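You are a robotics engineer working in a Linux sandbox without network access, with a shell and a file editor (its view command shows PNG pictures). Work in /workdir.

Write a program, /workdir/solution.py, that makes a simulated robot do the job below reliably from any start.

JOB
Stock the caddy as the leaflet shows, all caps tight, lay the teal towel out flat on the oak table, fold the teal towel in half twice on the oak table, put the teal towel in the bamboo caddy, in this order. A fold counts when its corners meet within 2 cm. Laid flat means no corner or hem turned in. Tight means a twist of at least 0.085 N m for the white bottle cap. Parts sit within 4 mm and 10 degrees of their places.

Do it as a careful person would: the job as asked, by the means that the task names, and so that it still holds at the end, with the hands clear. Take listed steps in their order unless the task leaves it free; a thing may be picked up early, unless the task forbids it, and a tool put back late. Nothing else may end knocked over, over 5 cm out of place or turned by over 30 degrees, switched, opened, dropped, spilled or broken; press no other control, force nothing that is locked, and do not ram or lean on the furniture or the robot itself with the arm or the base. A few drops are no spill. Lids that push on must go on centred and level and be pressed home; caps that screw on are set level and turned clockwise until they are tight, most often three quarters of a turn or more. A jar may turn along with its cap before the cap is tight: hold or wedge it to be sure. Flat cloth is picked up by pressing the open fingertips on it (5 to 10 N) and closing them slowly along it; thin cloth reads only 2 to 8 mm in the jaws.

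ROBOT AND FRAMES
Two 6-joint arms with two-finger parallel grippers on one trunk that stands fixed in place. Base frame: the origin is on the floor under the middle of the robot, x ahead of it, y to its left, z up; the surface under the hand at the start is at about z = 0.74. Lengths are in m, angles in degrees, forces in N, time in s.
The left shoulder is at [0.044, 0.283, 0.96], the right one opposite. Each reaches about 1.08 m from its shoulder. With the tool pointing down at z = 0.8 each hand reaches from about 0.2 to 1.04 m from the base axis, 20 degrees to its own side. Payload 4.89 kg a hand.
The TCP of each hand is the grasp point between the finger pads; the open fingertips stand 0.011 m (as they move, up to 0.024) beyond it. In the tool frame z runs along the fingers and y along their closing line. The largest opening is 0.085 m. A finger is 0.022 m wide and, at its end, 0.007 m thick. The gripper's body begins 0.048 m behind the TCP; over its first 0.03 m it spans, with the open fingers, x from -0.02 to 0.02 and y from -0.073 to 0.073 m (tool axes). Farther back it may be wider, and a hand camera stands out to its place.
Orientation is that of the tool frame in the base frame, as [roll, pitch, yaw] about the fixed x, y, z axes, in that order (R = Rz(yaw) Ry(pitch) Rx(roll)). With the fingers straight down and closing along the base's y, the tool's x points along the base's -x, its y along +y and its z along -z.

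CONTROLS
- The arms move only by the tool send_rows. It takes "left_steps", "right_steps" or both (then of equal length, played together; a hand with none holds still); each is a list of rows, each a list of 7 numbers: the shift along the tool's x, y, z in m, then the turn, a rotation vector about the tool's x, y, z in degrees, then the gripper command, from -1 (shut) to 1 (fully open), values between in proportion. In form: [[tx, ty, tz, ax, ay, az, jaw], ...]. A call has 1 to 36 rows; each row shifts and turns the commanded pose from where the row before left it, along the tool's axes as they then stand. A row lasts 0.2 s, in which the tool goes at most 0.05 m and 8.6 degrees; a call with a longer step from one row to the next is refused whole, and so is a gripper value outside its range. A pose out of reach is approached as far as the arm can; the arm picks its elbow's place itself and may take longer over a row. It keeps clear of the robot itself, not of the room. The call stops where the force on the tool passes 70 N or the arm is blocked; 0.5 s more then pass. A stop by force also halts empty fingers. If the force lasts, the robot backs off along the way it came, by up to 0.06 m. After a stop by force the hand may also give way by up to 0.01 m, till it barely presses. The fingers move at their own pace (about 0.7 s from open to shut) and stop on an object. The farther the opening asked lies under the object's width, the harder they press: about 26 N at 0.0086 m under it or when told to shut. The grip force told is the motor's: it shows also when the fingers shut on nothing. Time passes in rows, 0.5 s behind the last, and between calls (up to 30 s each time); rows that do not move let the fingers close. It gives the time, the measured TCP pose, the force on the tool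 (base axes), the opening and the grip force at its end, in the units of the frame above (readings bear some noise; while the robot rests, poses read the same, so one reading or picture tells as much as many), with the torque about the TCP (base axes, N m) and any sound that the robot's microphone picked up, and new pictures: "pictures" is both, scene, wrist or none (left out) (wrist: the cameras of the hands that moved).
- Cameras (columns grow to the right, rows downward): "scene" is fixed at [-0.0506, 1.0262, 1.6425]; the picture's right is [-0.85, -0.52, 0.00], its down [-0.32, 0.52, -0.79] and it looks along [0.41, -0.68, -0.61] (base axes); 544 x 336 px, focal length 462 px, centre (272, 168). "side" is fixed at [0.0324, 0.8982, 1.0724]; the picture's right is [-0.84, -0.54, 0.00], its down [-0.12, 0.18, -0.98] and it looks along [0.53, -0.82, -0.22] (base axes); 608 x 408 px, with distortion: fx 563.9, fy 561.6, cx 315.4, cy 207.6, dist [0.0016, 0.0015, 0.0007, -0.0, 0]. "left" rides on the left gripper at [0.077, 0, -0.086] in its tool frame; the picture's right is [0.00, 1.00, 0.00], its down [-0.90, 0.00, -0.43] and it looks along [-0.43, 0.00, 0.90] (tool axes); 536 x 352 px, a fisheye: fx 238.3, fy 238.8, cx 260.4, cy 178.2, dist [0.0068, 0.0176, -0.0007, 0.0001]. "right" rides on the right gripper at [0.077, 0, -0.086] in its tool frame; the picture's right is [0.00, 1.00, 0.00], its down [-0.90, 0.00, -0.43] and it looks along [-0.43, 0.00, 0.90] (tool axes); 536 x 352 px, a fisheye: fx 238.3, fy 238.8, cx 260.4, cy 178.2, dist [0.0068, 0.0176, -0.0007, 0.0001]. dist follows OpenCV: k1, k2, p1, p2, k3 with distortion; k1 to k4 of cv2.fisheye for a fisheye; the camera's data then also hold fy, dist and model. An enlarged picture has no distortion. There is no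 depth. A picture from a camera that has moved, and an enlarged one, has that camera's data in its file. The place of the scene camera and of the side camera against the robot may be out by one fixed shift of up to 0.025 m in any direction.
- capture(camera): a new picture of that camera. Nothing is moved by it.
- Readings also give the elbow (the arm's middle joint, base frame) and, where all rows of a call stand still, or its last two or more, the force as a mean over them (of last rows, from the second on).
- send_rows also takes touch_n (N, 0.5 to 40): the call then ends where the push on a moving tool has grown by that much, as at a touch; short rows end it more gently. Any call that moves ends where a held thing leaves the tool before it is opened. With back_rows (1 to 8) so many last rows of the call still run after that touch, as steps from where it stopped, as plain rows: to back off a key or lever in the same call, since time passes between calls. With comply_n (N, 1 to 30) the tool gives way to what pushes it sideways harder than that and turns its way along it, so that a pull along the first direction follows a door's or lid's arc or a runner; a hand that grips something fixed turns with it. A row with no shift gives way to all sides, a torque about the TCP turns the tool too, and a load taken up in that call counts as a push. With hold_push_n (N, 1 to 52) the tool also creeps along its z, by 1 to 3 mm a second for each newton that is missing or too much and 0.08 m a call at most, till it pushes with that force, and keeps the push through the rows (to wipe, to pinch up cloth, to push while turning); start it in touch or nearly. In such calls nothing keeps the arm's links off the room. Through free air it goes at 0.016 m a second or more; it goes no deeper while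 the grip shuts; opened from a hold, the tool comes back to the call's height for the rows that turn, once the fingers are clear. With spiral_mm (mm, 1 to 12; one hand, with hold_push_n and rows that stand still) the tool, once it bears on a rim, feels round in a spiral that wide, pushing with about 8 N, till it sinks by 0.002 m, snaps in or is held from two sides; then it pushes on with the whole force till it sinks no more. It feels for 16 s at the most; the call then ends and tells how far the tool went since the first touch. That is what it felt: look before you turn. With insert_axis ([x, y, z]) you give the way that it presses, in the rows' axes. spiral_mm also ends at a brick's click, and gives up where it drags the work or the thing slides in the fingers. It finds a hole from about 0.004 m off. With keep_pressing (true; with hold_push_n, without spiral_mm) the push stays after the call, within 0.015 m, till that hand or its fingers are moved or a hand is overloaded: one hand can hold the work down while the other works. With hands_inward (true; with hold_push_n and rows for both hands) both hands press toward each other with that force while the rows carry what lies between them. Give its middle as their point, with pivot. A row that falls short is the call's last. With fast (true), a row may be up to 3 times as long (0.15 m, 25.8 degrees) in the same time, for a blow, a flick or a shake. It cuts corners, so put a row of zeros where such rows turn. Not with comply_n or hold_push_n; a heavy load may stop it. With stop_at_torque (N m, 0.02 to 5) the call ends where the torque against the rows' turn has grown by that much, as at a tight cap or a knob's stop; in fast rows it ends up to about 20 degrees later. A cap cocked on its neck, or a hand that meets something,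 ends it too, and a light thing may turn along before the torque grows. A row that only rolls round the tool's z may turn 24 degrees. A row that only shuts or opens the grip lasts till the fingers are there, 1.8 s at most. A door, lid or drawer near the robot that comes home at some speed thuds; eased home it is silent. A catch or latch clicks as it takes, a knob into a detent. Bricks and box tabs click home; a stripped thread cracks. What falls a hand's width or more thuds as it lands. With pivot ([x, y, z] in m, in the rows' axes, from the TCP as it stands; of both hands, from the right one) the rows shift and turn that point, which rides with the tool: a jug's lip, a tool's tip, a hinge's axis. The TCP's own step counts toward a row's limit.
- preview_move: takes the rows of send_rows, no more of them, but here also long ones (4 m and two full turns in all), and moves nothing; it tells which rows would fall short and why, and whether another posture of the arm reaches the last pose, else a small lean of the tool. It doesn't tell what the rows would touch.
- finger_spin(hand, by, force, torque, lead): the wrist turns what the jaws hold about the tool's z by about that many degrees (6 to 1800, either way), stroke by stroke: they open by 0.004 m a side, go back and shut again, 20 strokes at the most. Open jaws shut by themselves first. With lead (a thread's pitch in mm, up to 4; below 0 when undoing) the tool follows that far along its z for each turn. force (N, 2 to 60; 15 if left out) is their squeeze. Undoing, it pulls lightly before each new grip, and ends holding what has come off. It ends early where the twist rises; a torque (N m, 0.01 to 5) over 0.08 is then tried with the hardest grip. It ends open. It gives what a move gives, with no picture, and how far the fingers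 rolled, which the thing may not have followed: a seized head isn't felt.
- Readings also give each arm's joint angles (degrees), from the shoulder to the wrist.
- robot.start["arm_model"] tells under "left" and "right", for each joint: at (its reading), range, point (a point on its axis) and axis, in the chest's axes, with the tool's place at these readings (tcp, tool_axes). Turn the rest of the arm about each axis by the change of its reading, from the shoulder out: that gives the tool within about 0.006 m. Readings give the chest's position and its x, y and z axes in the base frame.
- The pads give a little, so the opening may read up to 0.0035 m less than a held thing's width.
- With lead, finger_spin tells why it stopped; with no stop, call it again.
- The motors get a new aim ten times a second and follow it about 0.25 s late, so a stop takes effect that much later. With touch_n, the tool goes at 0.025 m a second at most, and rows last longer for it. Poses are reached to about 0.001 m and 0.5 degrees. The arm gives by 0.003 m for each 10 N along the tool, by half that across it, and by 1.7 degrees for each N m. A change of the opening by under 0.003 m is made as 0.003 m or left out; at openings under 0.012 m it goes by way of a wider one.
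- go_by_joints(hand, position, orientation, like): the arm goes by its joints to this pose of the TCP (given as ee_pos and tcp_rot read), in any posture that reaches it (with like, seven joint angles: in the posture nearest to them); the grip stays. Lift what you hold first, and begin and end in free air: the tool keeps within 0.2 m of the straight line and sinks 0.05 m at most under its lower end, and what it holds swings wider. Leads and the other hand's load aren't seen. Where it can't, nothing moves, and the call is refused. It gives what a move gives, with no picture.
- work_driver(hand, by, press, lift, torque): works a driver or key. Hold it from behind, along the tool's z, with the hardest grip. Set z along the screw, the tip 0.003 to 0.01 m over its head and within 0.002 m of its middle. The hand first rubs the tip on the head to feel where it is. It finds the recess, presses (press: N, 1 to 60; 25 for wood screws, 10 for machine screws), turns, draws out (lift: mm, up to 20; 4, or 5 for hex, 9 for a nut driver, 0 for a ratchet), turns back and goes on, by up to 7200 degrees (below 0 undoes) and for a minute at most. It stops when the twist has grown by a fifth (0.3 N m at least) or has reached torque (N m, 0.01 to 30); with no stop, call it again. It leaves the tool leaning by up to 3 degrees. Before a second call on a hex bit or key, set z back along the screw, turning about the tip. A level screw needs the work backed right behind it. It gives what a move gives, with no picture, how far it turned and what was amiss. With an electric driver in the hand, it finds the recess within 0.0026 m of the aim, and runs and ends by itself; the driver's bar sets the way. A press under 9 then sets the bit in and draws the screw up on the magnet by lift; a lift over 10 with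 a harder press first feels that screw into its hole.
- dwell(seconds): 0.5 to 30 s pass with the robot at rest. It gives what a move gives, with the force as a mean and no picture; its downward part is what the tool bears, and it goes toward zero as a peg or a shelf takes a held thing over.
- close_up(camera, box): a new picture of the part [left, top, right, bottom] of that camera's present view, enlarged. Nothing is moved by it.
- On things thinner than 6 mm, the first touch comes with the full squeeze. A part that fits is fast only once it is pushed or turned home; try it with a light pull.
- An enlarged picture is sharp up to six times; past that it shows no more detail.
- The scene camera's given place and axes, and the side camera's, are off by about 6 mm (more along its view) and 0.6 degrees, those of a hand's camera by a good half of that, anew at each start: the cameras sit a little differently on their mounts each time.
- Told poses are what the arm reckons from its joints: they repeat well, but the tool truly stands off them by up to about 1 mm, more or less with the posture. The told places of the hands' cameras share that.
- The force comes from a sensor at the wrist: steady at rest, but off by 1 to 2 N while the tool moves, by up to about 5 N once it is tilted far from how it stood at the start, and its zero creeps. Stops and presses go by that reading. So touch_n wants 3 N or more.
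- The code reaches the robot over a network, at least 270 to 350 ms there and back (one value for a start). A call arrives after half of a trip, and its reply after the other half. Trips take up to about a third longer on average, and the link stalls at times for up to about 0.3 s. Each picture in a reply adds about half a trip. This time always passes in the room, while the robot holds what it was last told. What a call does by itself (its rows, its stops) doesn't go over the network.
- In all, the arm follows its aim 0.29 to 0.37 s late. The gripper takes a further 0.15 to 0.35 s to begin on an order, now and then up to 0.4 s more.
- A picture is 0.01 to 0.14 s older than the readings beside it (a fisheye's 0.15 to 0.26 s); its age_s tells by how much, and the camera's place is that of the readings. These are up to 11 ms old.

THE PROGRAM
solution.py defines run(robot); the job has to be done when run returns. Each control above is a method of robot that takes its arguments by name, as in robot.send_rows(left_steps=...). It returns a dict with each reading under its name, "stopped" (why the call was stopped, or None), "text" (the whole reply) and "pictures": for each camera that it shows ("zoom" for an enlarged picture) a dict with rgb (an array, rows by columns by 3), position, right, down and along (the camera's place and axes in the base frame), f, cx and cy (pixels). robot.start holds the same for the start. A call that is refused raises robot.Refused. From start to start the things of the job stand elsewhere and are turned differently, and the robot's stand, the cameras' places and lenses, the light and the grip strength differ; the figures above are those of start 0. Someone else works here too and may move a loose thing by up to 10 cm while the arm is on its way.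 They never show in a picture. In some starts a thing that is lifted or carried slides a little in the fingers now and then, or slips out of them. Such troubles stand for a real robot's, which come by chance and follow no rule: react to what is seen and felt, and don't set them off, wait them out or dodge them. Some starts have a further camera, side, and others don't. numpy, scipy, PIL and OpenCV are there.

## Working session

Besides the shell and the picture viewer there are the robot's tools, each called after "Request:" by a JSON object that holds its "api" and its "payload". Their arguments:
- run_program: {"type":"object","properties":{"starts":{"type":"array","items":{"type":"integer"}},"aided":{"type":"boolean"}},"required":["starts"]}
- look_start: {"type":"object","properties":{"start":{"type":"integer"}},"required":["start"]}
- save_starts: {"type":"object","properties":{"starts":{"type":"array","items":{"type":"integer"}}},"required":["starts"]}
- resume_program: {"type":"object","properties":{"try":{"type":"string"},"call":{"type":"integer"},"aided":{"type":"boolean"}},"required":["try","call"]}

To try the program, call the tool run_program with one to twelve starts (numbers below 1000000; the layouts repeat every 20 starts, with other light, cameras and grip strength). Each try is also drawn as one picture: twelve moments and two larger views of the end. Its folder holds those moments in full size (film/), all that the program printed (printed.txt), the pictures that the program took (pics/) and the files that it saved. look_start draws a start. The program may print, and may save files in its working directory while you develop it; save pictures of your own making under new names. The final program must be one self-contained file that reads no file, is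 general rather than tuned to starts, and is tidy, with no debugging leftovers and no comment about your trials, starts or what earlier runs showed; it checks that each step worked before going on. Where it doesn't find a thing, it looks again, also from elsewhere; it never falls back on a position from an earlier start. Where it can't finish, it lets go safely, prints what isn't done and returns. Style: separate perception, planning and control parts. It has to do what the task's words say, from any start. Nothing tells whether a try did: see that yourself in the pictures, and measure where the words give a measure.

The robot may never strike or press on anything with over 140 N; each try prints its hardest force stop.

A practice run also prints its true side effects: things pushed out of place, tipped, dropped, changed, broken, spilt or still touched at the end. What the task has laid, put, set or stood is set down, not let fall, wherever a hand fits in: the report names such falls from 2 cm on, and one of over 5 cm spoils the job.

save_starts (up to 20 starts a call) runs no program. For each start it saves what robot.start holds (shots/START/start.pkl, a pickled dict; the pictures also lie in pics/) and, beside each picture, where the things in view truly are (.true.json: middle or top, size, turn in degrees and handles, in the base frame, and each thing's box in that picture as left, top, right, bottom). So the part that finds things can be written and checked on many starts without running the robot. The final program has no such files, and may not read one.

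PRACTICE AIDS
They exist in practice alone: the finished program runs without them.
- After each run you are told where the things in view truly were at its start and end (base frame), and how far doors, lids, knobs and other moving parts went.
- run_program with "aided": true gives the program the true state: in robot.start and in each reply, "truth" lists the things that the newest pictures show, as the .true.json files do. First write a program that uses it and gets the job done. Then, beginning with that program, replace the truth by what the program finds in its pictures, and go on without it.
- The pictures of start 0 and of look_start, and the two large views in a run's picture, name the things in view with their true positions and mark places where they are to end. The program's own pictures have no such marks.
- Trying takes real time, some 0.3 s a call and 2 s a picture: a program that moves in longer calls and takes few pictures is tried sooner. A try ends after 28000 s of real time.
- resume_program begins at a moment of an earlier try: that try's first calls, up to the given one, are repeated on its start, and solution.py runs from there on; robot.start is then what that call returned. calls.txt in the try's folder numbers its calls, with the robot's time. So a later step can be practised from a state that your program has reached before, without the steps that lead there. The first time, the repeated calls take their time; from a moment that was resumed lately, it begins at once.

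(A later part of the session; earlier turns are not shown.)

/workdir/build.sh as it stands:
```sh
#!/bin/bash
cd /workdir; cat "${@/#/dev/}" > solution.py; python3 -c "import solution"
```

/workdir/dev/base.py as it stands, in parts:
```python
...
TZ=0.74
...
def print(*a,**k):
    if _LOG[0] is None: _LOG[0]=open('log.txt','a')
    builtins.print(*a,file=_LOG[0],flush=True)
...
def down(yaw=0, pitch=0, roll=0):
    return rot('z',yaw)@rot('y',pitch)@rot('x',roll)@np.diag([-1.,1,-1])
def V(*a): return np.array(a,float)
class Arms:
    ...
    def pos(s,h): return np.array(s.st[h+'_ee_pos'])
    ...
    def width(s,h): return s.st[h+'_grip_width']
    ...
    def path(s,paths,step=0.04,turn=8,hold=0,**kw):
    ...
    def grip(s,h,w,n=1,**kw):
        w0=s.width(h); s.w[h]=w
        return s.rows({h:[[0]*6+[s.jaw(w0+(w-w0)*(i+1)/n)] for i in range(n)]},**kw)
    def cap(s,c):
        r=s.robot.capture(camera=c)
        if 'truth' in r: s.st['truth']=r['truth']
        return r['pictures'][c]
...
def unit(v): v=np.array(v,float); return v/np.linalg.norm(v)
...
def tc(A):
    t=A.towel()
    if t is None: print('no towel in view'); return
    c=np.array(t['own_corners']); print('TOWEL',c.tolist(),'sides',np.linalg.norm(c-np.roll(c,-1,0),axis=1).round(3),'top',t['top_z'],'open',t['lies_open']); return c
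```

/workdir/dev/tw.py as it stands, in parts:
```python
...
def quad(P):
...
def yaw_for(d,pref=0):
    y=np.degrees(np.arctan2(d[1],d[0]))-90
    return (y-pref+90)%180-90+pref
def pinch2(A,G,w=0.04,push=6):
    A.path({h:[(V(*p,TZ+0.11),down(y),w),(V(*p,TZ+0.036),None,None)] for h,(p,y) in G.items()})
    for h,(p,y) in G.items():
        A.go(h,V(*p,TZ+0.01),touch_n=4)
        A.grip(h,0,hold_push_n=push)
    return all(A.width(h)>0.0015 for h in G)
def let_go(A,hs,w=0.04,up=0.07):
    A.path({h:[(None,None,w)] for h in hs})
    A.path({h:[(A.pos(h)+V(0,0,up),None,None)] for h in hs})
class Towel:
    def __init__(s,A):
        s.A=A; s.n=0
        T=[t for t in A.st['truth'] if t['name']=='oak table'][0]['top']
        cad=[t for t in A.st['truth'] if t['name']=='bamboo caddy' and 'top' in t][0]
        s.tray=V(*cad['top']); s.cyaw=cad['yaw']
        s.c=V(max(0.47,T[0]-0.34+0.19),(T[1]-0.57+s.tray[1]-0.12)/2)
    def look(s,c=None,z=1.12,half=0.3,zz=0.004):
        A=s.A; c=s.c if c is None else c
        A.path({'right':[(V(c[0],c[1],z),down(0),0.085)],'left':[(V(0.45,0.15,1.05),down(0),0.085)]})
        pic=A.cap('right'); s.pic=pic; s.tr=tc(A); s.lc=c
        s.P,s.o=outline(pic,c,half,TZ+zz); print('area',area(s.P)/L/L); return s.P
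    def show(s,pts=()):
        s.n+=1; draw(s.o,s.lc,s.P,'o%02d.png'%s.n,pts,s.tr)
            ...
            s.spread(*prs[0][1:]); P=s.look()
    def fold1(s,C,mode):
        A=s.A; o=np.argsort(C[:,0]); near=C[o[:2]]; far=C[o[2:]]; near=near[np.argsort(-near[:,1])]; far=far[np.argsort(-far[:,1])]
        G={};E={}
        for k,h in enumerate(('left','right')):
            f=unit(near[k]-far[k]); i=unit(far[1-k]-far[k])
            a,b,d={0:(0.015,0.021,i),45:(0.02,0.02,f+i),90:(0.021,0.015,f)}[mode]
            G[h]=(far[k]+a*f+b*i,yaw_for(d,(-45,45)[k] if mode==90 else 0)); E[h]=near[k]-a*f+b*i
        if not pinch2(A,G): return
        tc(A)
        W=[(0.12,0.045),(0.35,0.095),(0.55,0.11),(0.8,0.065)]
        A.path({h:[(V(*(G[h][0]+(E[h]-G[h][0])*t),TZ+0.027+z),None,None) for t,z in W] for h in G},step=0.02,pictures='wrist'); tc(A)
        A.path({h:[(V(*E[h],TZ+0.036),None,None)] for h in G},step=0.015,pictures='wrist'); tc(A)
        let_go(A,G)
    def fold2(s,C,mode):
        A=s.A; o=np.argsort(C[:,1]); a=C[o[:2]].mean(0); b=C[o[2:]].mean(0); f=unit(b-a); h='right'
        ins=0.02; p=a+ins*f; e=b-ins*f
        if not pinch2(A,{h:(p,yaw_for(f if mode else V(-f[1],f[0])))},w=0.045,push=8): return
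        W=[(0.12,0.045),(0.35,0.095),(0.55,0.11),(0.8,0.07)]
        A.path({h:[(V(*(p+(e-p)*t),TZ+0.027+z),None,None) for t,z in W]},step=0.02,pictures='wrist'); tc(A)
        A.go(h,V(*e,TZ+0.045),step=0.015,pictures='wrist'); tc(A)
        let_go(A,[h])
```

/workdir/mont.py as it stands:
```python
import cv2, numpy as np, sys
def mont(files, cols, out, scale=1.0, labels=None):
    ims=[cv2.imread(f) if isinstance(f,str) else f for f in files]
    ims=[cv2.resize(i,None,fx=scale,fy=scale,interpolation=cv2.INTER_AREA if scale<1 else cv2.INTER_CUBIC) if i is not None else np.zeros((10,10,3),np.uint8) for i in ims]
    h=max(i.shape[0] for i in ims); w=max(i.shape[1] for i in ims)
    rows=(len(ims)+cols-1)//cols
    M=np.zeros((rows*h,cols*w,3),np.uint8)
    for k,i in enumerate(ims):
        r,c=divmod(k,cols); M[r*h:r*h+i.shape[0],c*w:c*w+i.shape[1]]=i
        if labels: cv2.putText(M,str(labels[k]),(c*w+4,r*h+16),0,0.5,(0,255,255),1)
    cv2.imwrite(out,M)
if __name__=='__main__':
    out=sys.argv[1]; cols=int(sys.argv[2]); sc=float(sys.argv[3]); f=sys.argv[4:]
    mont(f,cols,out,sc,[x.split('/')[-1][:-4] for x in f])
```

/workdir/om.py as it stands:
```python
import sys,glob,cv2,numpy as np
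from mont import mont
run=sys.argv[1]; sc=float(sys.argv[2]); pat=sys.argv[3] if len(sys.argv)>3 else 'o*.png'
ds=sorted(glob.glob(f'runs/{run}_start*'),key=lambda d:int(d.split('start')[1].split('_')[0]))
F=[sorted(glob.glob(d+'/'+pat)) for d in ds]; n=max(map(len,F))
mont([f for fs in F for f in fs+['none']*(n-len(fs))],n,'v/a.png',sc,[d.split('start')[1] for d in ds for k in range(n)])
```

View /workdir/v/a.png

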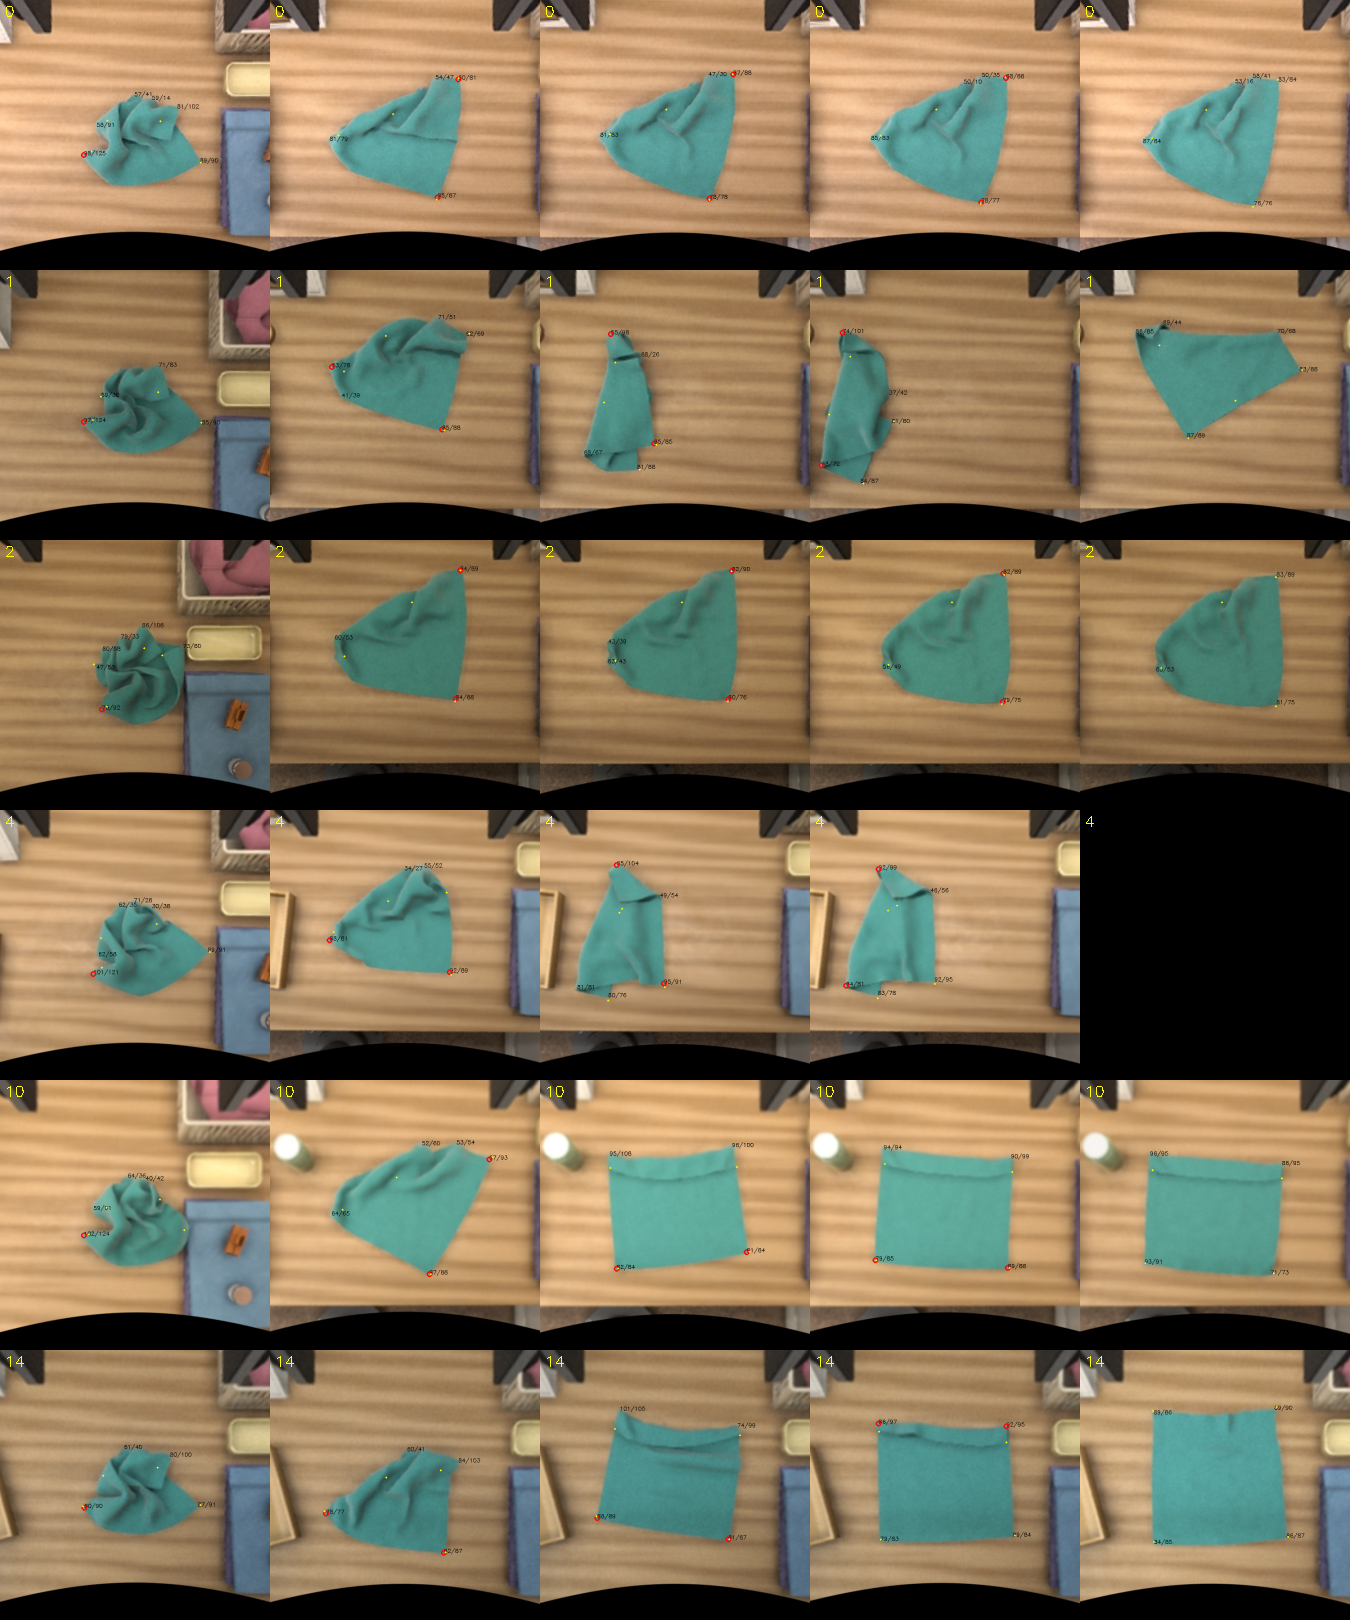

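```bash
cd /workdir; cat > lg.sh <<'E'
#!/bin/bash
# compact log view
sed -E 's/ +/ /g; s/stopped in row ([0-9]+) \((left|right) hand\): the force on the tool ch.*/TOUCH/; s/np.float64//g; s/array//g; s/(0\.[0-9]{3})[0-9]+/\1/g' "$1" | sed -E 's/\[-?1[78][0-9]\.[0-9], -?0\.[0-9], (-?[0-9]+)\.[0-9]\]/y\1/g' | sed -n "${2:-1},${3:-\$}p" | cut -c1-${4:-190}
E
chmod +x lg.sh; ./lg.sh runs/006_start0/log.txt 15 27; echo; ./lg.sh runs/006_start4/log.txt 14 34; echo;  ./lg.sh runs/006_start10/log.txt 14 52
```

```text
[((0.22), 0.272), ((0.29), 0.286), ((1.58), 0.286), ((1.66), 0.338)]
G {'left': (([ 0.573 , -0.342]), (-133.5049223460997)), 'right': (([ 0.356, -0.302]), (-64.1948987259859))} -100.073
 [27/79] left [ 0.572 -0.341 0.775] y46 F[0.6, 0.6, 0.5] w0.04 g0.7 right [ 0.355 -0.303 0.776] y115 F[-0.1, 0.1, 0.5] w0.04 g0.1 
 [28/84] left [ 0.572 -0.342 0.770] y46 F[0.4, 0.5, 2.4] w0.04 g0.2 TOUCH
 [30/93] left [ 0.572 -0.342 0.769] y46 F[-1.1, 1.6, 6.2] w0.0 g20.5 
 [32/99] right [ 0.355 -0.303 0.766] y116 F[0.0, 0.1, 2.7] w0.04 g0.1 TOUCH
 [35/113] right [ 0.356 -0.303 0.767] y116 F[2.7, -1.1, 5.6] w0.003 g25.3 
 [37/123] left [ 0.572 -0.342 0.770] y46 F[0.9, 0.0, 1.1] w0.04 g0.1 right [ 0.356 -0.303 0.768] y116 F[0.5, 0.2, -0.5] w0.040 g0.0 
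 [40/128] left [ 0.572 -0.342 0.839] y46 F[0.5, 0.0, -0.5] w0.04 g0.1 right [ 0.356 -0.303 0.834] y116 F[0.7, 0.1, -0.3] w0.040 g0.0 
 [45/133] right [ 0.469 -0.243 1.1207] y179 F[0.5, 0.6, 0.1] w0.085 g0.0 left [0.449 0.149 1.0513] y-179 F[0.0, -0.2, 0.6] w0.084 g0.0 
TOWEL [[0.526, -0.223, 0.743], [0.606, -0.371, 0.748], [0.326, -0.319, 0.744], [0.472, -0.098, 0.743]] sides [0.168 0.285 0.265 0.136] top 0.78 open 0.62
area 0.634
quad [[0.603, -0.316], [0.467, -0.071], [0.327, -0.321], [0.605, -0.373]] [0.056 0.280 0.286 0.282]

quad [[0.657, -0.347], [0.498, -0.176], [0.425, -0.447], [0.664, -0.388]] [0.040 0.234 0.281 0.245]
[((0.3), 0.288), ((0.93), 0.256), ((1.03), 0.284), ((1.27), 0.304)]
G {'left': (([ 0.503, -0.206]), (9.685690134036413)), 'right': (([ 0.447, -0.427 ]), (-47.6318666976385))} -15.043610650918126
 [24/69] left [ 0.503 -0.206 0.775] y-170 F[0.4, -0.1, 0.6] w0.040 g0.1 right [ 0.447 -0.428 0.776] y132 F[0.1, -0.2, 0.4] w0.04 g0.1 
 [26/75] left [ 0.504 -0.207 0.768] y-170 F[0.1, -0.3, 2.8] w0.040 g0.5 TOUCH
 [29/87] left [ 0.504 -0.207 0.769] y-170 F[-0.1, 1.3, 6.8] w0.004 g38.9 
 [31/94] right [ 0.447 -0.428 0.766] y132 F[0.0, 0.1, 2.2] w0.04 g0.0 TOUCH
 [37/124] right [ 0.448 -0.427 0.767] y132 F[1.3, 2.4, 6.0] w0.003 g10.7 
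 [41/145] left [ 0.329 -0.232 1.1188] y-155 F[0.9, -0.2, 0.0] w0.004 g38.4 right [ 0.328 -0.459 1.1177] y147 F[0.2, 0.9, 1.6] w0.003 g8.9 
 [43/153] left [ 0.33 -0.221 1.1197] y-155 F[0.7, 0.5, 0.0] w0.004 g38.7 right [ 0.329 -0.472 1.1179] y147 F[0.5, 0.7, 0.9] w0.000 g0.1 TOUCH
taut at 0.251
TOWEL [[0.435, -0.258, 0.929], [0.351, -0.215, 0.771], [0.234, -0.267, 0.875], [0.301, -0.218, 1.058]] sides [0.184 0.165 0.201 0.19 ] top 1.117 open 0.18
 [50/178] left [ 0.613 -0.233 0.775] y-155 F[-2.6, -0.8, 9.0] w0.004 g38.6 right [ 0.613 -0.459 0.772] y147 F[0.4, 1.0, 1.0] w0.000 g0.0 
 [53/191] left [ 0.614 -0.232 0.778 ] y-155 F[0.4, -0.2, 0.7] w0.039 g0.0 right [ 0.613 -0.459 0.772] y147 F[0.1, 0.7, 0.6] w0.04 g0.1 
 [55/196] left [ 0.613 -0.233 0.840] y-155 F[0.3, -0.4, 0.1] w0.039 g0.0 right [ 0.612 -0.459 0.841] y147 F[-0.5, 0.6, 0.3] w0.04 g0.1 
 [58/200] right [ 0.489 -0.346 1.1213] y179 F[0.3, 0.0, 0.4] w0.085 g0.1 left [0.449 0.149 1.0498] y-179 F[0.4, -0.1, 0.5] w0.085 g0.0 
TOWEL [[0.559, -0.223, 0.744], [0.365, -0.198, 0.743], [0.395, -0.324, 0.743], [0.569, -0.229, 0.775]] sides [0.196 0.13 0.201 0.033] top 0.775 open 0.44
area 0.455
quad [[0.670, -0.216], [0.389, -0.126], [0.370, -0.199], [0.400, -0.323]] [0.291 0.295 0.074 0.127]
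[((0.98), 0.316), ((1.18), 0.298), ((1.52), 0.194), ((1.67), 0.224)]
G {'left': (([ 0.637, -0.223 ]), (-77.56267189550641)), 'right': (([ 0.420, -0.301]), (-41.94625673179919))} -68.19151666573315

quad [[0.748, -0.330], [0.587, -0.126], [0.454, -0.346], [0.713, -0.482]] [0.156 0.259 0.257 0.292]
[((0.07), 0.29), ((0.59), 0.256), ((1.4), 0.272), ((2.3), 0.168)]
G {'left': (([ 0.484, -0.339]), (104.20368878338033)), 'right': (([ 0.698, -0.455]), (28.162278034969688))} 62.38011653368966
 [28/82] left [ 0.483 -0.339 0.776] y-75 F[0.4, 0.7, 0.7] w0.040 g0.0 right [ 0.697 -0.454 0.775] y-151 F[0.2, -0.9, -0.2] w0.04 g0.1 
 [30/86] left [ 0.483 -0.340 0.765] y-75 F[0.1, 1.5, 2.4] w0.040 g0.3 TOUCH
 [33/98] left [ 0.484 -0.340 0.767] y-75 F[1.9, 0.1, 5.6] w0.003 g35.8 
 [35/105] right [ 0.697 -0.454 0.766 ] y-151 F[-0.2, 0.0, 3.2] w0.040 g0.2 TOUCH
 [37/119] right [ 0.696 -0.454 0.767] y-151 F[-3.9, 3.0, 6.1] w0.004 g36.0 
 [42/141] left [ 0.383 -0.172 1.1197] y-138 F[0.1, -3.3, -0.3] w0.003 g36.0 right [ 0.381 -0.411 1.1161] y145 F[0.7, 3.0, -0.3] w0.004 g35.6 
 [44/147] left [ 0.383 -0.169 1.1208] y-138 F[0.4, -3.9, -0.7] w0.003 g36.2 right [ 0.380 -0.413 1.1162] y145 F[0.2, 4.4, 0.0] w0.004 g35.9 TOUCH
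taut at 0.243
TOWEL [[0.432, -0.436, 0.846], [0.365, -0.419, 1.076], [0.379, -0.169, 1.09], [0.39, -0.15, 0.844]] sides [0.24 0.251 0.247 0.289] top 1.106 open 0.21
 [50/176] left [ 0.712 -0.181 0.771] y-138 F[-1.2, 0.0, 3.6] w0.003 g35.6 right [ 0.716 -0.403 0.772] y146 F[-0.7, -0.5, 2.5] w0.004 g35.7 
 [52/184] left [ 0.712 -0.181 0.770] y-138 F[0.3, 0.5, -0.4] w0.040 g0.0 right [ 0.716 -0.403 0.772 ] y146 F[0.1, -0.2, 0.3] w0.040 g0.0 
 [54/188] left [ 0.713 -0.181 0.840] y-138 F[0.3, 0.4, -0.6] w0.040 g0.1 right [ 0.716 -0.403 0.842] y146 F[0.3, -0.1, -0.1] w0.040 g0.1 
 [57/191] right [ 0.589 -0.292 1.1213] y179 F[0.0, -0.3, -0.4] w0.085 g0.0 left [0.449 0.150 1.0503] y179 F[-0.7, 0.0, 0.1] w0.085 g0.1 
TOWEL [[0.506, -0.458, 0.743], [0.695, -0.43, 0.75], [0.693, -0.149, 0.749], [0.47, -0.166, 0.751]] sides [0.191 0.281 0.224 0.294] top 0.758 open 0.8
area 0.827
quad [[0.724, -0.143], [0.467, -0.161], [0.503, -0.453], [0.742, -0.421]] [0.278 0.257 0.294 0.241]
[((0.28), 0.294), ((0.54), 0.256), ((0.56), 0.278), ((0.68), 0.238)]
G {'left': (([ 0.489, -0.181]), (49.53076331109034)), 'right': (([ 0.521, -0.429]), (-35.01965087008699))} 7.432736491218577
 [61/198] left [ 0.49 -0.180 0.775] y-130 F[0.0, 0.6, -0.4] w0.04 g0.0 right [ 0.523 -0.430 0.776] y145 F[0.5, -0.2, 0.1] w0.040 g0.1 
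 [63/203] left [ 0.490 -0.181 0.766 ] y-130 F[-0.6, 0.8, 1.6] w0.04 g0.0 TOUCH
 [65/211] left [ 0.490 -0.181 0.767] y-130 F[3.0, 0.4, 5.5] w0.004 g35.8 
 [67/218] right [ 0.522 -0.430 0.766] y145 F[-0.7, 0.3, 3.3] w0.040 g0.2 TOUCH
 [71/233] right [ 0.522 -0.429 0.767] y145 F[0.5, 3.3, 5.9] w0.004 g35.7 
 [75/251] left [ 0.383 -0.167 1.1195] y-137 F[-0.3, -2.1, -0.6] w0.004 g35.8 right [ 0.383 -0.417 1.1175] y137 F[0.1, 2.1, -0.9] w0.004 g35.7 
 [76/257] left [ 0.382 -0.166 1.1194] y-137 F[0.4, -2.8, 0.1] w0.004 g36.1 right [ 0.383 -0.419 1.118 ] y137 F[0.2, 3.4, -0.4] w0.003 g36.0 TOUCH
taut at 0.253
TOWEL [[0.375, -0.423, 1.08], [0.394, -0.441, 0.842], [0.427, -0.151, 0.848], [0.378, -0.163, 1.086]] sides [0.239 0.292 0.243 0.26 ] top 1.108 open 0.18
 [83/290] left [ 0.714 -0.177 0.772] y-137 F[-0.3, 0.7, 0.3] w0.004 g36.0 right [ 0.712 -0.413 0.772] y137 F[-1.1, -0.9, 1.8] w0.003 g36.3 
 [84/298] left [ 0.714 -0.177 0.772] y-138 F[0.0, 1.3, -0.2] w0.040 g0.1 right [ 0.713 -0.413 0.771] y137 F[-0.2, -0.2, 0.2] w0.039 g0.0 
 [86/300] left [ 0.714 -0.177 0.842 ] y-138 F[-0.1, 0.6, -0.2] w0.040 g0.1 right [ 0.713 -0.413 0.841] y137 F[-0.1, -1.0, -0.8] w0.039 g0.0 
 [90/304] right [ 0.587 -0.291 1.1199] y-180 F[0.0, -0.2, -0.6] w0.085 g0.1 left [0.447 0.148 1.0499] y-179 F[0.3, 0.5, -0.9] w0.085 g0.1 
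TOWEL [[0.683, -0.442, 0.751], [0.471, -0.436, 0.743], [0.488, -0.14, 0.743], [0.702, -0.159, 0.75]] sides [0.212 0.296 0.215 0.284] top 0.76 open 0.84
area 0.866
quad [[0.485, -0.135], [0.468, -0.432], [0.717, -0.441], [0.736, -0.153]] [0.251 0.298 0.248 0.288]
[((0.15), 0.298), ((0.28), 0.286), ((0.38), 0.246), ((0.47), 0.252)]
G {'left': (([ 0.504, -0.159]), (37.28809940378381)), 'right': (([ 0.489, -0.411]), (-43.1547129283912))} -3.321570038001809
```

```bash
cd /workdir
python3 - <<'E'
s=open('dev/tw.py').read()
s=s.replace("L=0.29\n","L=0.30\n")
s=s.replace("""        A.grip(h,0,hold_push_n=push)
    return""","""        A.grip(h,0,hold_push_n=push)
        if A.width(h)>0.0015 and A.st[h+'_gripper_force']<15:
            A.grip(h,0.02); A.grip(h,0)
    return""")
s=s.replace("""        T=[t for t in A.st['truth'] if t['name']=='oak table'][0]['top']
""","""        if not any(t['name']=='oak table' for t in A.st.get('truth',[])): A.cap('right')
        T=[t for t in A.st['truth'] if t['name']=='oak table'][0]['top']
""")
i=s.index("    def fold1"); j=s.index("    def fold2")
s=s[:i]+'''    def fold1(s,C,a=0.008,b=0.022,pitch=0,short=0.0,zend=0.012):
        A=s.A; o=np.argsort(C[:,0]); near=C[o[:2]]; far=C[o[2:]]; near=near[np.argsort(-near[:,1])]; far=far[np.argsort(-far[:,1])]
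        G={};E={}
        for k,h in enumerate(('left','right')):
            f=unit(near[k]-far[k]); i=unit(far[1-k]-far[k]); j=unit(near[1-k]-near[k])
            G[h]=(far[k]+a*f+b*i,yaw_for(i)); E[h]=near[k]-(a+short)*f+(b+0.008)*j
        if not pinch2(A,G): return
        tc(A)
        def wp(h,t,z):
            R=down(G[h][1],-pitch*t); return (V(*(G[h][0]+(E[h]-G[h][0])*t),TZ+z)-0.024*R[:,2],R,None)
        W=[(0.12,0.048),(0.35,0.10),(0.55,0.115),(0.8,0.07)]
        A.path({h:[wp(h,t,z) for t,z in W] for h in G},step=0.02,pictures='wrist'); tc(A)
        A.path({h:[wp(h,1,zend)] for h in G},step=0.015,pictures='wrist'); tc(A)
        A.path({h:[(None,None,0.04)] for h in G},pictures='wrist'); tc(A)
        A.path({h:[(A.pos(h)-A.R(h)[:,2]*0.07,None,None)] for h in G})
'''+s[j:]
open('dev/tw.py','w').write(s)
E
cat > dev/exp.py <<'E'
def run(robot):
    A=Arms(robot); T=Towel(A)
    P=T.look(); C=quad(P); print(C)
    T.fold1(C); P=T.look(z=1.0); T.show(); C=quad(P)
    T.fold2(C,0); P=T.look(z=1.0); T.show()
E
./build.sh base.py tw.py exp.py
```

```text
(no output)
```

Request:
{"api": "resume_program", "payload": {"try": "006_start14", "call": 49, "aided": true}}

```text
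start 14: the program ran to its end; ended at 178 s after 22 calls; force stops 0; side effects: none; picture: runs/007_start14/film.png
truly, at the start (base frame, m): micellar water bottle middle [0.379, 0.349, 0.791], turned 95.0 degrees; cotton pad jar middle [0.282, 0.269, 0.773], turned 152.0 degrees; face brush middle [0.611, 0.207, 0.787], turned -147.0 degrees; white bottle cap middle [0.292, 0.395, 0.749], turned 94.0 degrees; bamboo jar lid middle [0.508, 0.289, 0.747], turned 109.0 degrees; brush cover middle [0.609, 0.079, 0.753], turned -39.0 degrees; teal towel middle [0.465, -0.381, 0.759], its own corners [[0.486, -0.31, 0.743], [0.504, -0.431, 0.743], [0.421, -0.526, 0.744], [0.418, -0.265, 0.743]], 38% lying open; oak table top [0.538, -0.02, 0.74], turned -90.0 degrees; bamboo caddy top [0.431, 0.007, 0.75], turned 16.0 degrees; leaflet middle [0.767, 0.12, 0.873], turned -90.0 degrees; bamboo caddy middle [0.42, 0.046, 0.756], turned 16.0 degrees; dust cover middle [0.503, 0.495, 0.745], turned -90.0 degrees
truly, at the end (base frame, m): micellar water bottle middle [0.379, 0.349, 0.791], turned 95.0 degrees; cotton pad jar middle [0.282, 0.269, 0.773], turned 152.0 degrees; face brush middle [0.611, 0.207, 0.787], turned -147.0 degrees; white bottle cap middle [0.292, 0.395, 0.749], turned 94.0 degrees; bamboo jar lid middle [0.508, 0.289, 0.747], turned 109.0 degrees; brush cover middle [0.609, 0.079, 0.753], turned -39.0 degrees; teal towel middle [0.379, -0.256, 0.76], its own corners [[0.351, -0.209, 0.755], [0.366, -0.251, 0.787], [0.362, -0.284, 0.775], [0.334, -0.199, 0.743]], 19% lying open; oak table top [0.538, -0.02, 0.74], turned -90.0 degrees; bamboo caddy top [0.431, 0.007, 0.75], turned 16.0 degrees; bamboo caddy middle [0.42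, 0.046, 0.756], turned 16.0 degrees; leaflet middle [0.767, 0.12, 0.873], turned -90.0 degrees; hair claw middle [0.418, -0.68, 0.792], turned -20.0 degrees; yellow dish middle [0.573, -0.67, 0.751], turned -90.0 degrees; cream pot middle [0.308, -0.69, 0.785], turned -90.0 degrees
```

```bash
cd /workdir; cat > rv.sh <<'E'
#!/bin/bash
# montage of the last run's own pictures
d=$(ls -d runs/* | tail -1); echo $d
python3 mont.py v/a.png ${1:-4} ${2:-0.7} $(ls $d/pics/*.png | grep -v /000_ | grep -v scene) $(ls $d/o*.png 2>/dev/null)
E
chmod +x rv.sh; ./rv.sh;  ./lg.sh $(ls -d runs/* | tail -1)/log.txt
```

```text
runs/007_start14
 [126/1] right [ 0.47 -0.351 1.1201] y-179 F[-0.1, 0.9, 0.2] w0.085 g0.1 left [0.450 0.149 1.0497] y-179 F[0.0, 0.3, -0.2] w0.085 g0.0 
TOWEL [[0.634, -0.214, 0.743], [0.643, -0.488, 0.745], [0.355, -0.514, 0.743], [0.343, -0.216, 0.743]] sides [0.274 0.289 0.298 0.291] top 0.76 open 0.96
area 0.926
[[ 0.629 -0.214 ]
 [ 0.338 -0.214]
 [ 0.352 -0.511]
 [ 0.639 -0.484]]
 [131/8] left [ 0.622 -0.235 0.776] y-178 F[0.2, 0.1, 0.0] w0.04 g0.1 right [ 0.628 -0.462 0.775] y-177 F[0.2, -0.2, 0.4] w0.040 g0.1 
 [132/12] left [ 0.622 -0.236 0.767] y-178 F[0.1, 0.8, 2.4] w0.04 g0.2 TOUCH
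 [136/26] left [ 0.622 -0.235 0.768] y-178 F[1.1, 1.2, 5.8] w0.004 g42.4 
 [138/33] right [ 0.629 -0.462 0.767 ] y-177 F[-0.2, 0.4, 2.6] w0.040 g0.2 TOUCH
 [141/44] right [ 0.63 -0.462 0.767] y-177 F[0.9, 0.6, 6.3] w0.004 g42.6 
TOWEL [[0.636, -0.234, 0.742], [0.644, -0.475, 0.742], [0.354, -0.513, 0.743], [0.343, -0.216, 0.743]] sides [0.241 0.292 0.297 0.294] top 0.756 open 0.97
 [145/65] left [ 0.403 -0.243 0.834] y-178 F[0.7, -5.2, 0.1] w0.004 g42.0 right [ 0.411 -0.475 0.831] y-178 F[0.2, 5.3, -0.2] w0.004 g41.5 
TOWEL [[0.417, -0.242, 0.807], [0.425, -0.482, 0.792], [0.353, -0.513, 0.743], [0.343, -0.216, 0.743]] sides [0.241 0.092 0.297 0.101] top 0.821 open 0.46
 [148/80] left [ 0.347 -0.245 0.777] y-177 F[2.0, -9.4, 2.4] w0.004 g41.9 right [ 0.359 -0.479 0.776] y-177 F[0.6, 10.0, 2.5] w0.004 g41.9 
TOWEL [[0.361, -0.244, 0.75], [0.376, -0.492, 0.752], [0.34, -0.513, 0.743], [0.339, -0.216, 0.744]] sides [0.248 0.043 0.297 0.036] top 0.766 open 0.42
 [151/97] left [ 0.346 -0.246 0.779] y-177 F[0.3, 0.3, 0.5] w0.04 g0.1 right [ 0.358 -0.477 0.777] y-177 F[-0.4, 0.0, 0.1] w0.04 g0.0 
TOWEL [[0.36, -0.25, 0.755], [0.372, -0.502, 0.752], [0.339, -0.51, 0.743], [0.335, -0.227, 0.744]] sides [0.252 0.035 0.283 0.036] top 0.775 open 0.43
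 [153/102] left [ 0.347 -0.243 0.844] y-177 F[0.3, 0.0, -0.5] w0.04 g0.0 right [ 0.359 -0.482 0.846] y-177 F[-1.3, 0.3, -0.6] w0.04 g0.1 
 [156/105] right [ 0.470 -0.351 0.999 ] y-179 F[-0.3, 0.1, -0.3] w0.085 g0.1 left [0.450 0.15 1.051 ] y179 F[0.0, 0.5, -0.2] w0.085 g0.1 
TOWEL [[0.36, -0.235, 0.757], [0.372, -0.504, 0.754], [0.339, -0.51, 0.743], [0.338, -0.222, 0.743]] sides [0.269 0.035 0.288 0.029] top 0.772 open 0.43
area 0.420
 [160/111] right [ 0.389 -0.492 0.776] y91 F[-1.2, -0.1, -0.1] w0.045 g0.4 
 [162/116] right [ 0.389 -0.492 0.771] y91 F[-0.2, 0.6, 4.2] w0.045 g0.3 TOUCH
 [164/126] right [ 0.39 -0.493 0.773] y91 F[0.9, -1.2, 6.7] w0.006 g23.1 
 [168/146] right [ 0.381 -0.293 0.834] y91 F[-0.3, -0.1, -0.1] w0.006 g22.7 
TOWEL [[0.359, -0.233, 0.756], [0.376, -0.301, 0.808], [0.38, -0.32, 0.77], [0.34, -0.22, 0.743]] sides [0.087 0.043 0.111 0.026] top 0.822 open 0.2
 [170/158] right [ 0.382 -0.243 0.788] y91 F[-1.1, -2.8, 8.8] w0.006 g22.0 
TOWEL [[0.361, -0.21, 0.751], [0.377, -0.251, 0.762], [0.377, -0.283, 0.764], [0.343, -0.199, 0.744]] sides [0.045 0.032 0.093 0.022] top 0.785 open 0.18
 [173/173] right [ 0.383 -0.243 0.792] y91 F[1.0, -0.4, 2.9] w0.040 g0.1 
 [174/179] right [ 0.380 -0.243 0.856 ] y91 F[-0.2, -0.2, -0.1] w0.040 g0.1 
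 [178/183] right [ 0.470 -0.352 0.999] y179 F[-0.2, 0.6, -0.4] w0.085 g0.1 left [0.449 0.149 1.05 ] y179 F[-0.1, 0.5, 0.0] w0.085 g0.2 
TOWEL [[0.351, -0.209, 0.755], [0.366, -0.251, 0.787], [0.362, -0.284, 0.775], [0.334, -0.199, 0.743]] sides [0.055 0.035 0.095 0.023] top 0.806 open 0.19
area 0.182
```

View /workdir/v/a.png

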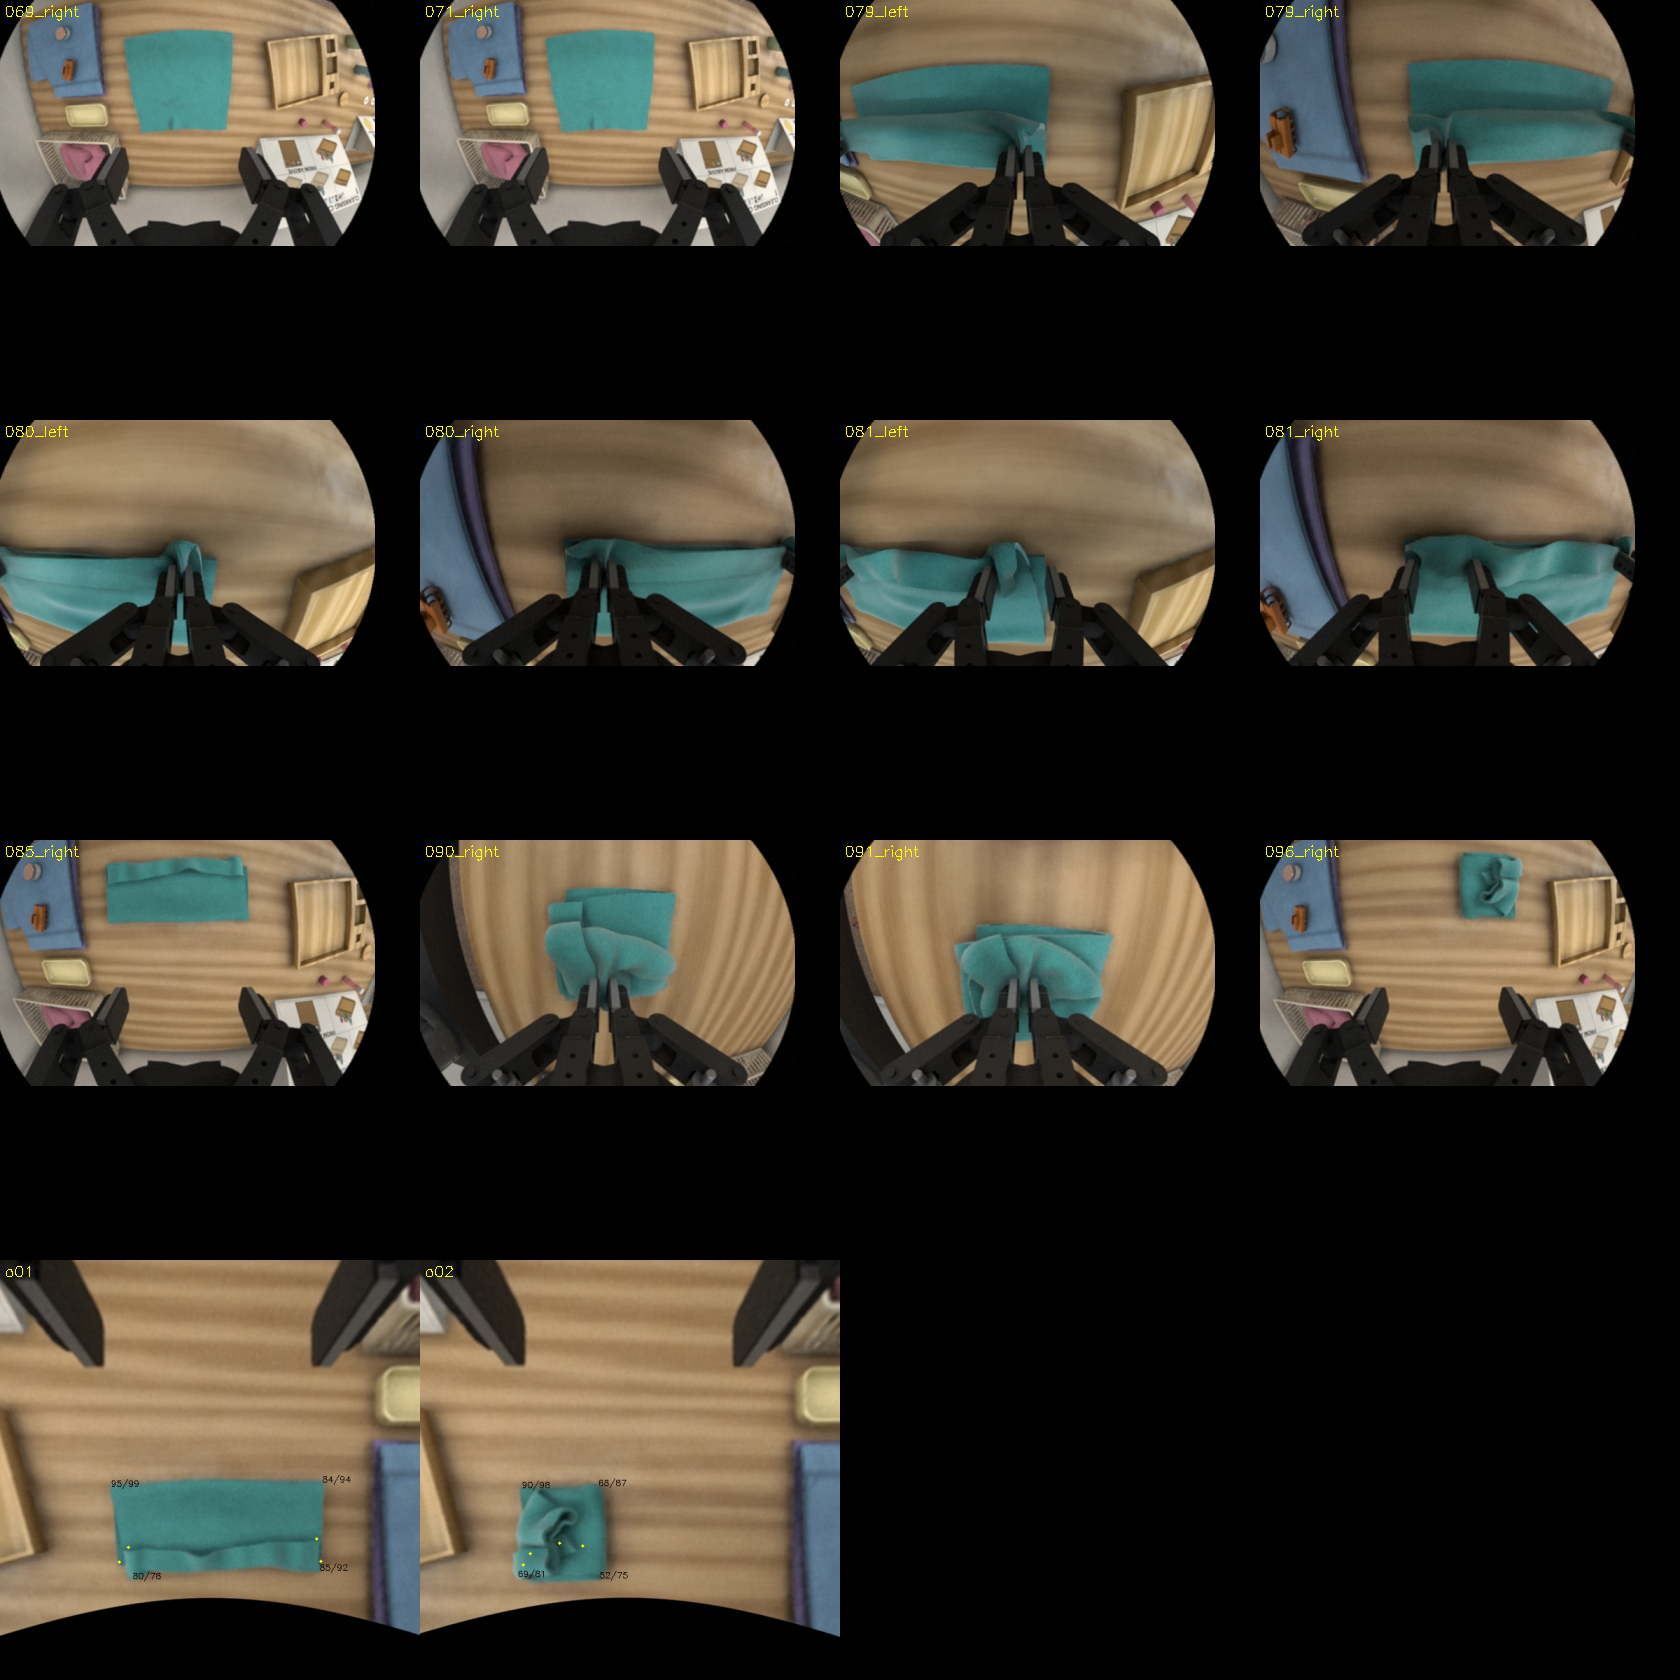

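```bash
cd /workdir; ls runs; tail -5 runs/007_start14/calls.txt
```

```text
002_start0
003_start0
004_start0
004_start14
004_start4
005_start14
006_start0
006_start1
006_start10
006_start14
006_start2
006_start4
007_start14
67 170.2 s send_rows
68 173.0 s send_rows
69 174.3 s send_rows
70 177.7 s send_rows
71 178.0 s capture
```

```bash
cd /workdir
cat >> dev/tw.py <<'E'
    def foldA(s,C,w=0.034,ins=0.024,tilt=0,zend=0.014,endin=0.036,turn=90):
        A=s.A; o=np.argsort(C[:,0]); near=C[o[:2]]; far=C[o[2:]]; near=near[np.argsort(-near[:,1])]; far=far[np.argsort(-far[:,1])]
        G={};E={};S={};D={};sg={'left':-1,'right':1}
        for k,h in enumerate(('left','right')):
            f=unit(near[k]-far[k]); i=unit(far[1-k]-far[k]); j=unit(near[1-k]-near[k]); d=unit(f+i); D[h]=unit(j-f)
            G[h]=(far[k]+ins*d,yaw_for(d)); S[h]=far[k]+(ins+w/2-0.003)*d; E[h]=near[k]+endin*D[h]
        if not pinch2(A,G,w): return
        tc(A)
        def wp(h,t,z):
            R=Rot.from_rotvec(V(D[h][1],-D[h][0],0)*tilt*t,degrees=True).as_matrix()@down(G[h][1]+sg[h]*turn*t)
            return (V(*(S[h]+(E[h]-S[h])*t),TZ+z)-0.024*R[:,2],R,None)
        W=[(0.02,0.015),(0.12,0.048),(0.35,0.10),(0.55,0.115),(0.8,0.07)]
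        A.path({h:[wp(h,t,z) for t,z in W] for h in G},step=0.02); tc(A)
        A.path({h:[wp(h,1,zend)] for h in G},step=0.015,pictures='wrist'); tc(A)
        A.path({h:[(None,None,0.04)] for h in G},pictures='wrist'); tc(A)
        A.path({h:[(A.pos(h)-A.R(h)[:,2]*0.07,None,None)] for h in G})
E
cat > dev/exp.py <<'E'
def run(robot):
    A=Arms(robot); T=Towel(A)
    P=T.look(); C=quad(P); print(C)
    T.foldA(C); P=T.look(z=1.0); T.show()
E
./build.sh base.py tw.py exp.py
```

```text
(no output)
```

Request:
{"api": "resume_program", "payload": {"try": "006_start14", "call": 49, "aided": true}}

```text
start 14: the program ran to its end; ended at 175 s after 17 calls; force stops 0; side effects: none; picture: runs/008_start14/film.png
truly, at the start (base frame, m): micellar water bottle middle [0.379, 0.349, 0.791], turned 95.0 degrees; cotton pad jar middle [0.282, 0.269, 0.773], turned 152.0 degrees; face brush middle [0.611, 0.207, 0.787], turned -147.0 degrees; white bottle cap middle [0.292, 0.395, 0.749], turned 94.0 degrees; bamboo jar lid middle [0.508, 0.289, 0.747], turned 109.0 degrees; brush cover middle [0.609, 0.079, 0.753], turned -39.0 degrees; teal towel middle [0.465, -0.381, 0.759], its own corners [[0.486, -0.31, 0.743], [0.504, -0.431, 0.743], [0.421, -0.526, 0.744], [0.418, -0.265, 0.743]], 38% lying open; oak table top [0.538, -0.02, 0.74], turned -90.0 degrees; bamboo caddy top [0.431, 0.007, 0.75], turned 16.0 degrees; leaflet middle [0.767, 0.12, 0.873], turned -90.0 degrees; bamboo caddy middle [0.42, 0.046, 0.756], turned 16.0 degrees; dust cover middle [0.503, 0.495, 0.745], turned -90.0 degrees
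truly, at the end (base frame, m): micellar water bottle middle [0.379, 0.349, 0.791], turned 95.0 degrees; cotton pad jar middle [0.282, 0.269, 0.773], turned 152.0 degrees; face brush middle [0.611, 0.207, 0.787], turned -147.0 degrees; white bottle cap middle [0.292, 0.395, 0.749], turned 94.0 degrees; bamboo jar lid middle [0.508, 0.289, 0.747], turned 109.0 degrees; brush cover middle [0.609, 0.079, 0.753], turned -39.0 degrees; teal towel middle [0.412, -0.368, 0.746], its own corners [[0.333, -0.232, 0.752], [0.343, -0.524, 0.745], [0.35, -0.509, 0.743], [0.357, -0.217, 0.743]], 52% lying open; oak table top [0.538, -0.02, 0.74], turned -90.0 degrees; bamboo caddy top [0.431, 0.007, 0.75], turned 16.0 degrees; bamboo caddy middle [0.42, 0.046, 0.756], turned 16.0 degrees; leaflet middle [0.767, 0.12, 0.873], turned -90.0 degrees; hair claw middle [0.418, -0.68, 0.792], turned -20.0 degrees; yellow dish middle [0.573, -0.67, 0.751], turned -90.0 degrees; cream pot middle [0.308, -0.69, 0.785], turned -90.0 degrees
```

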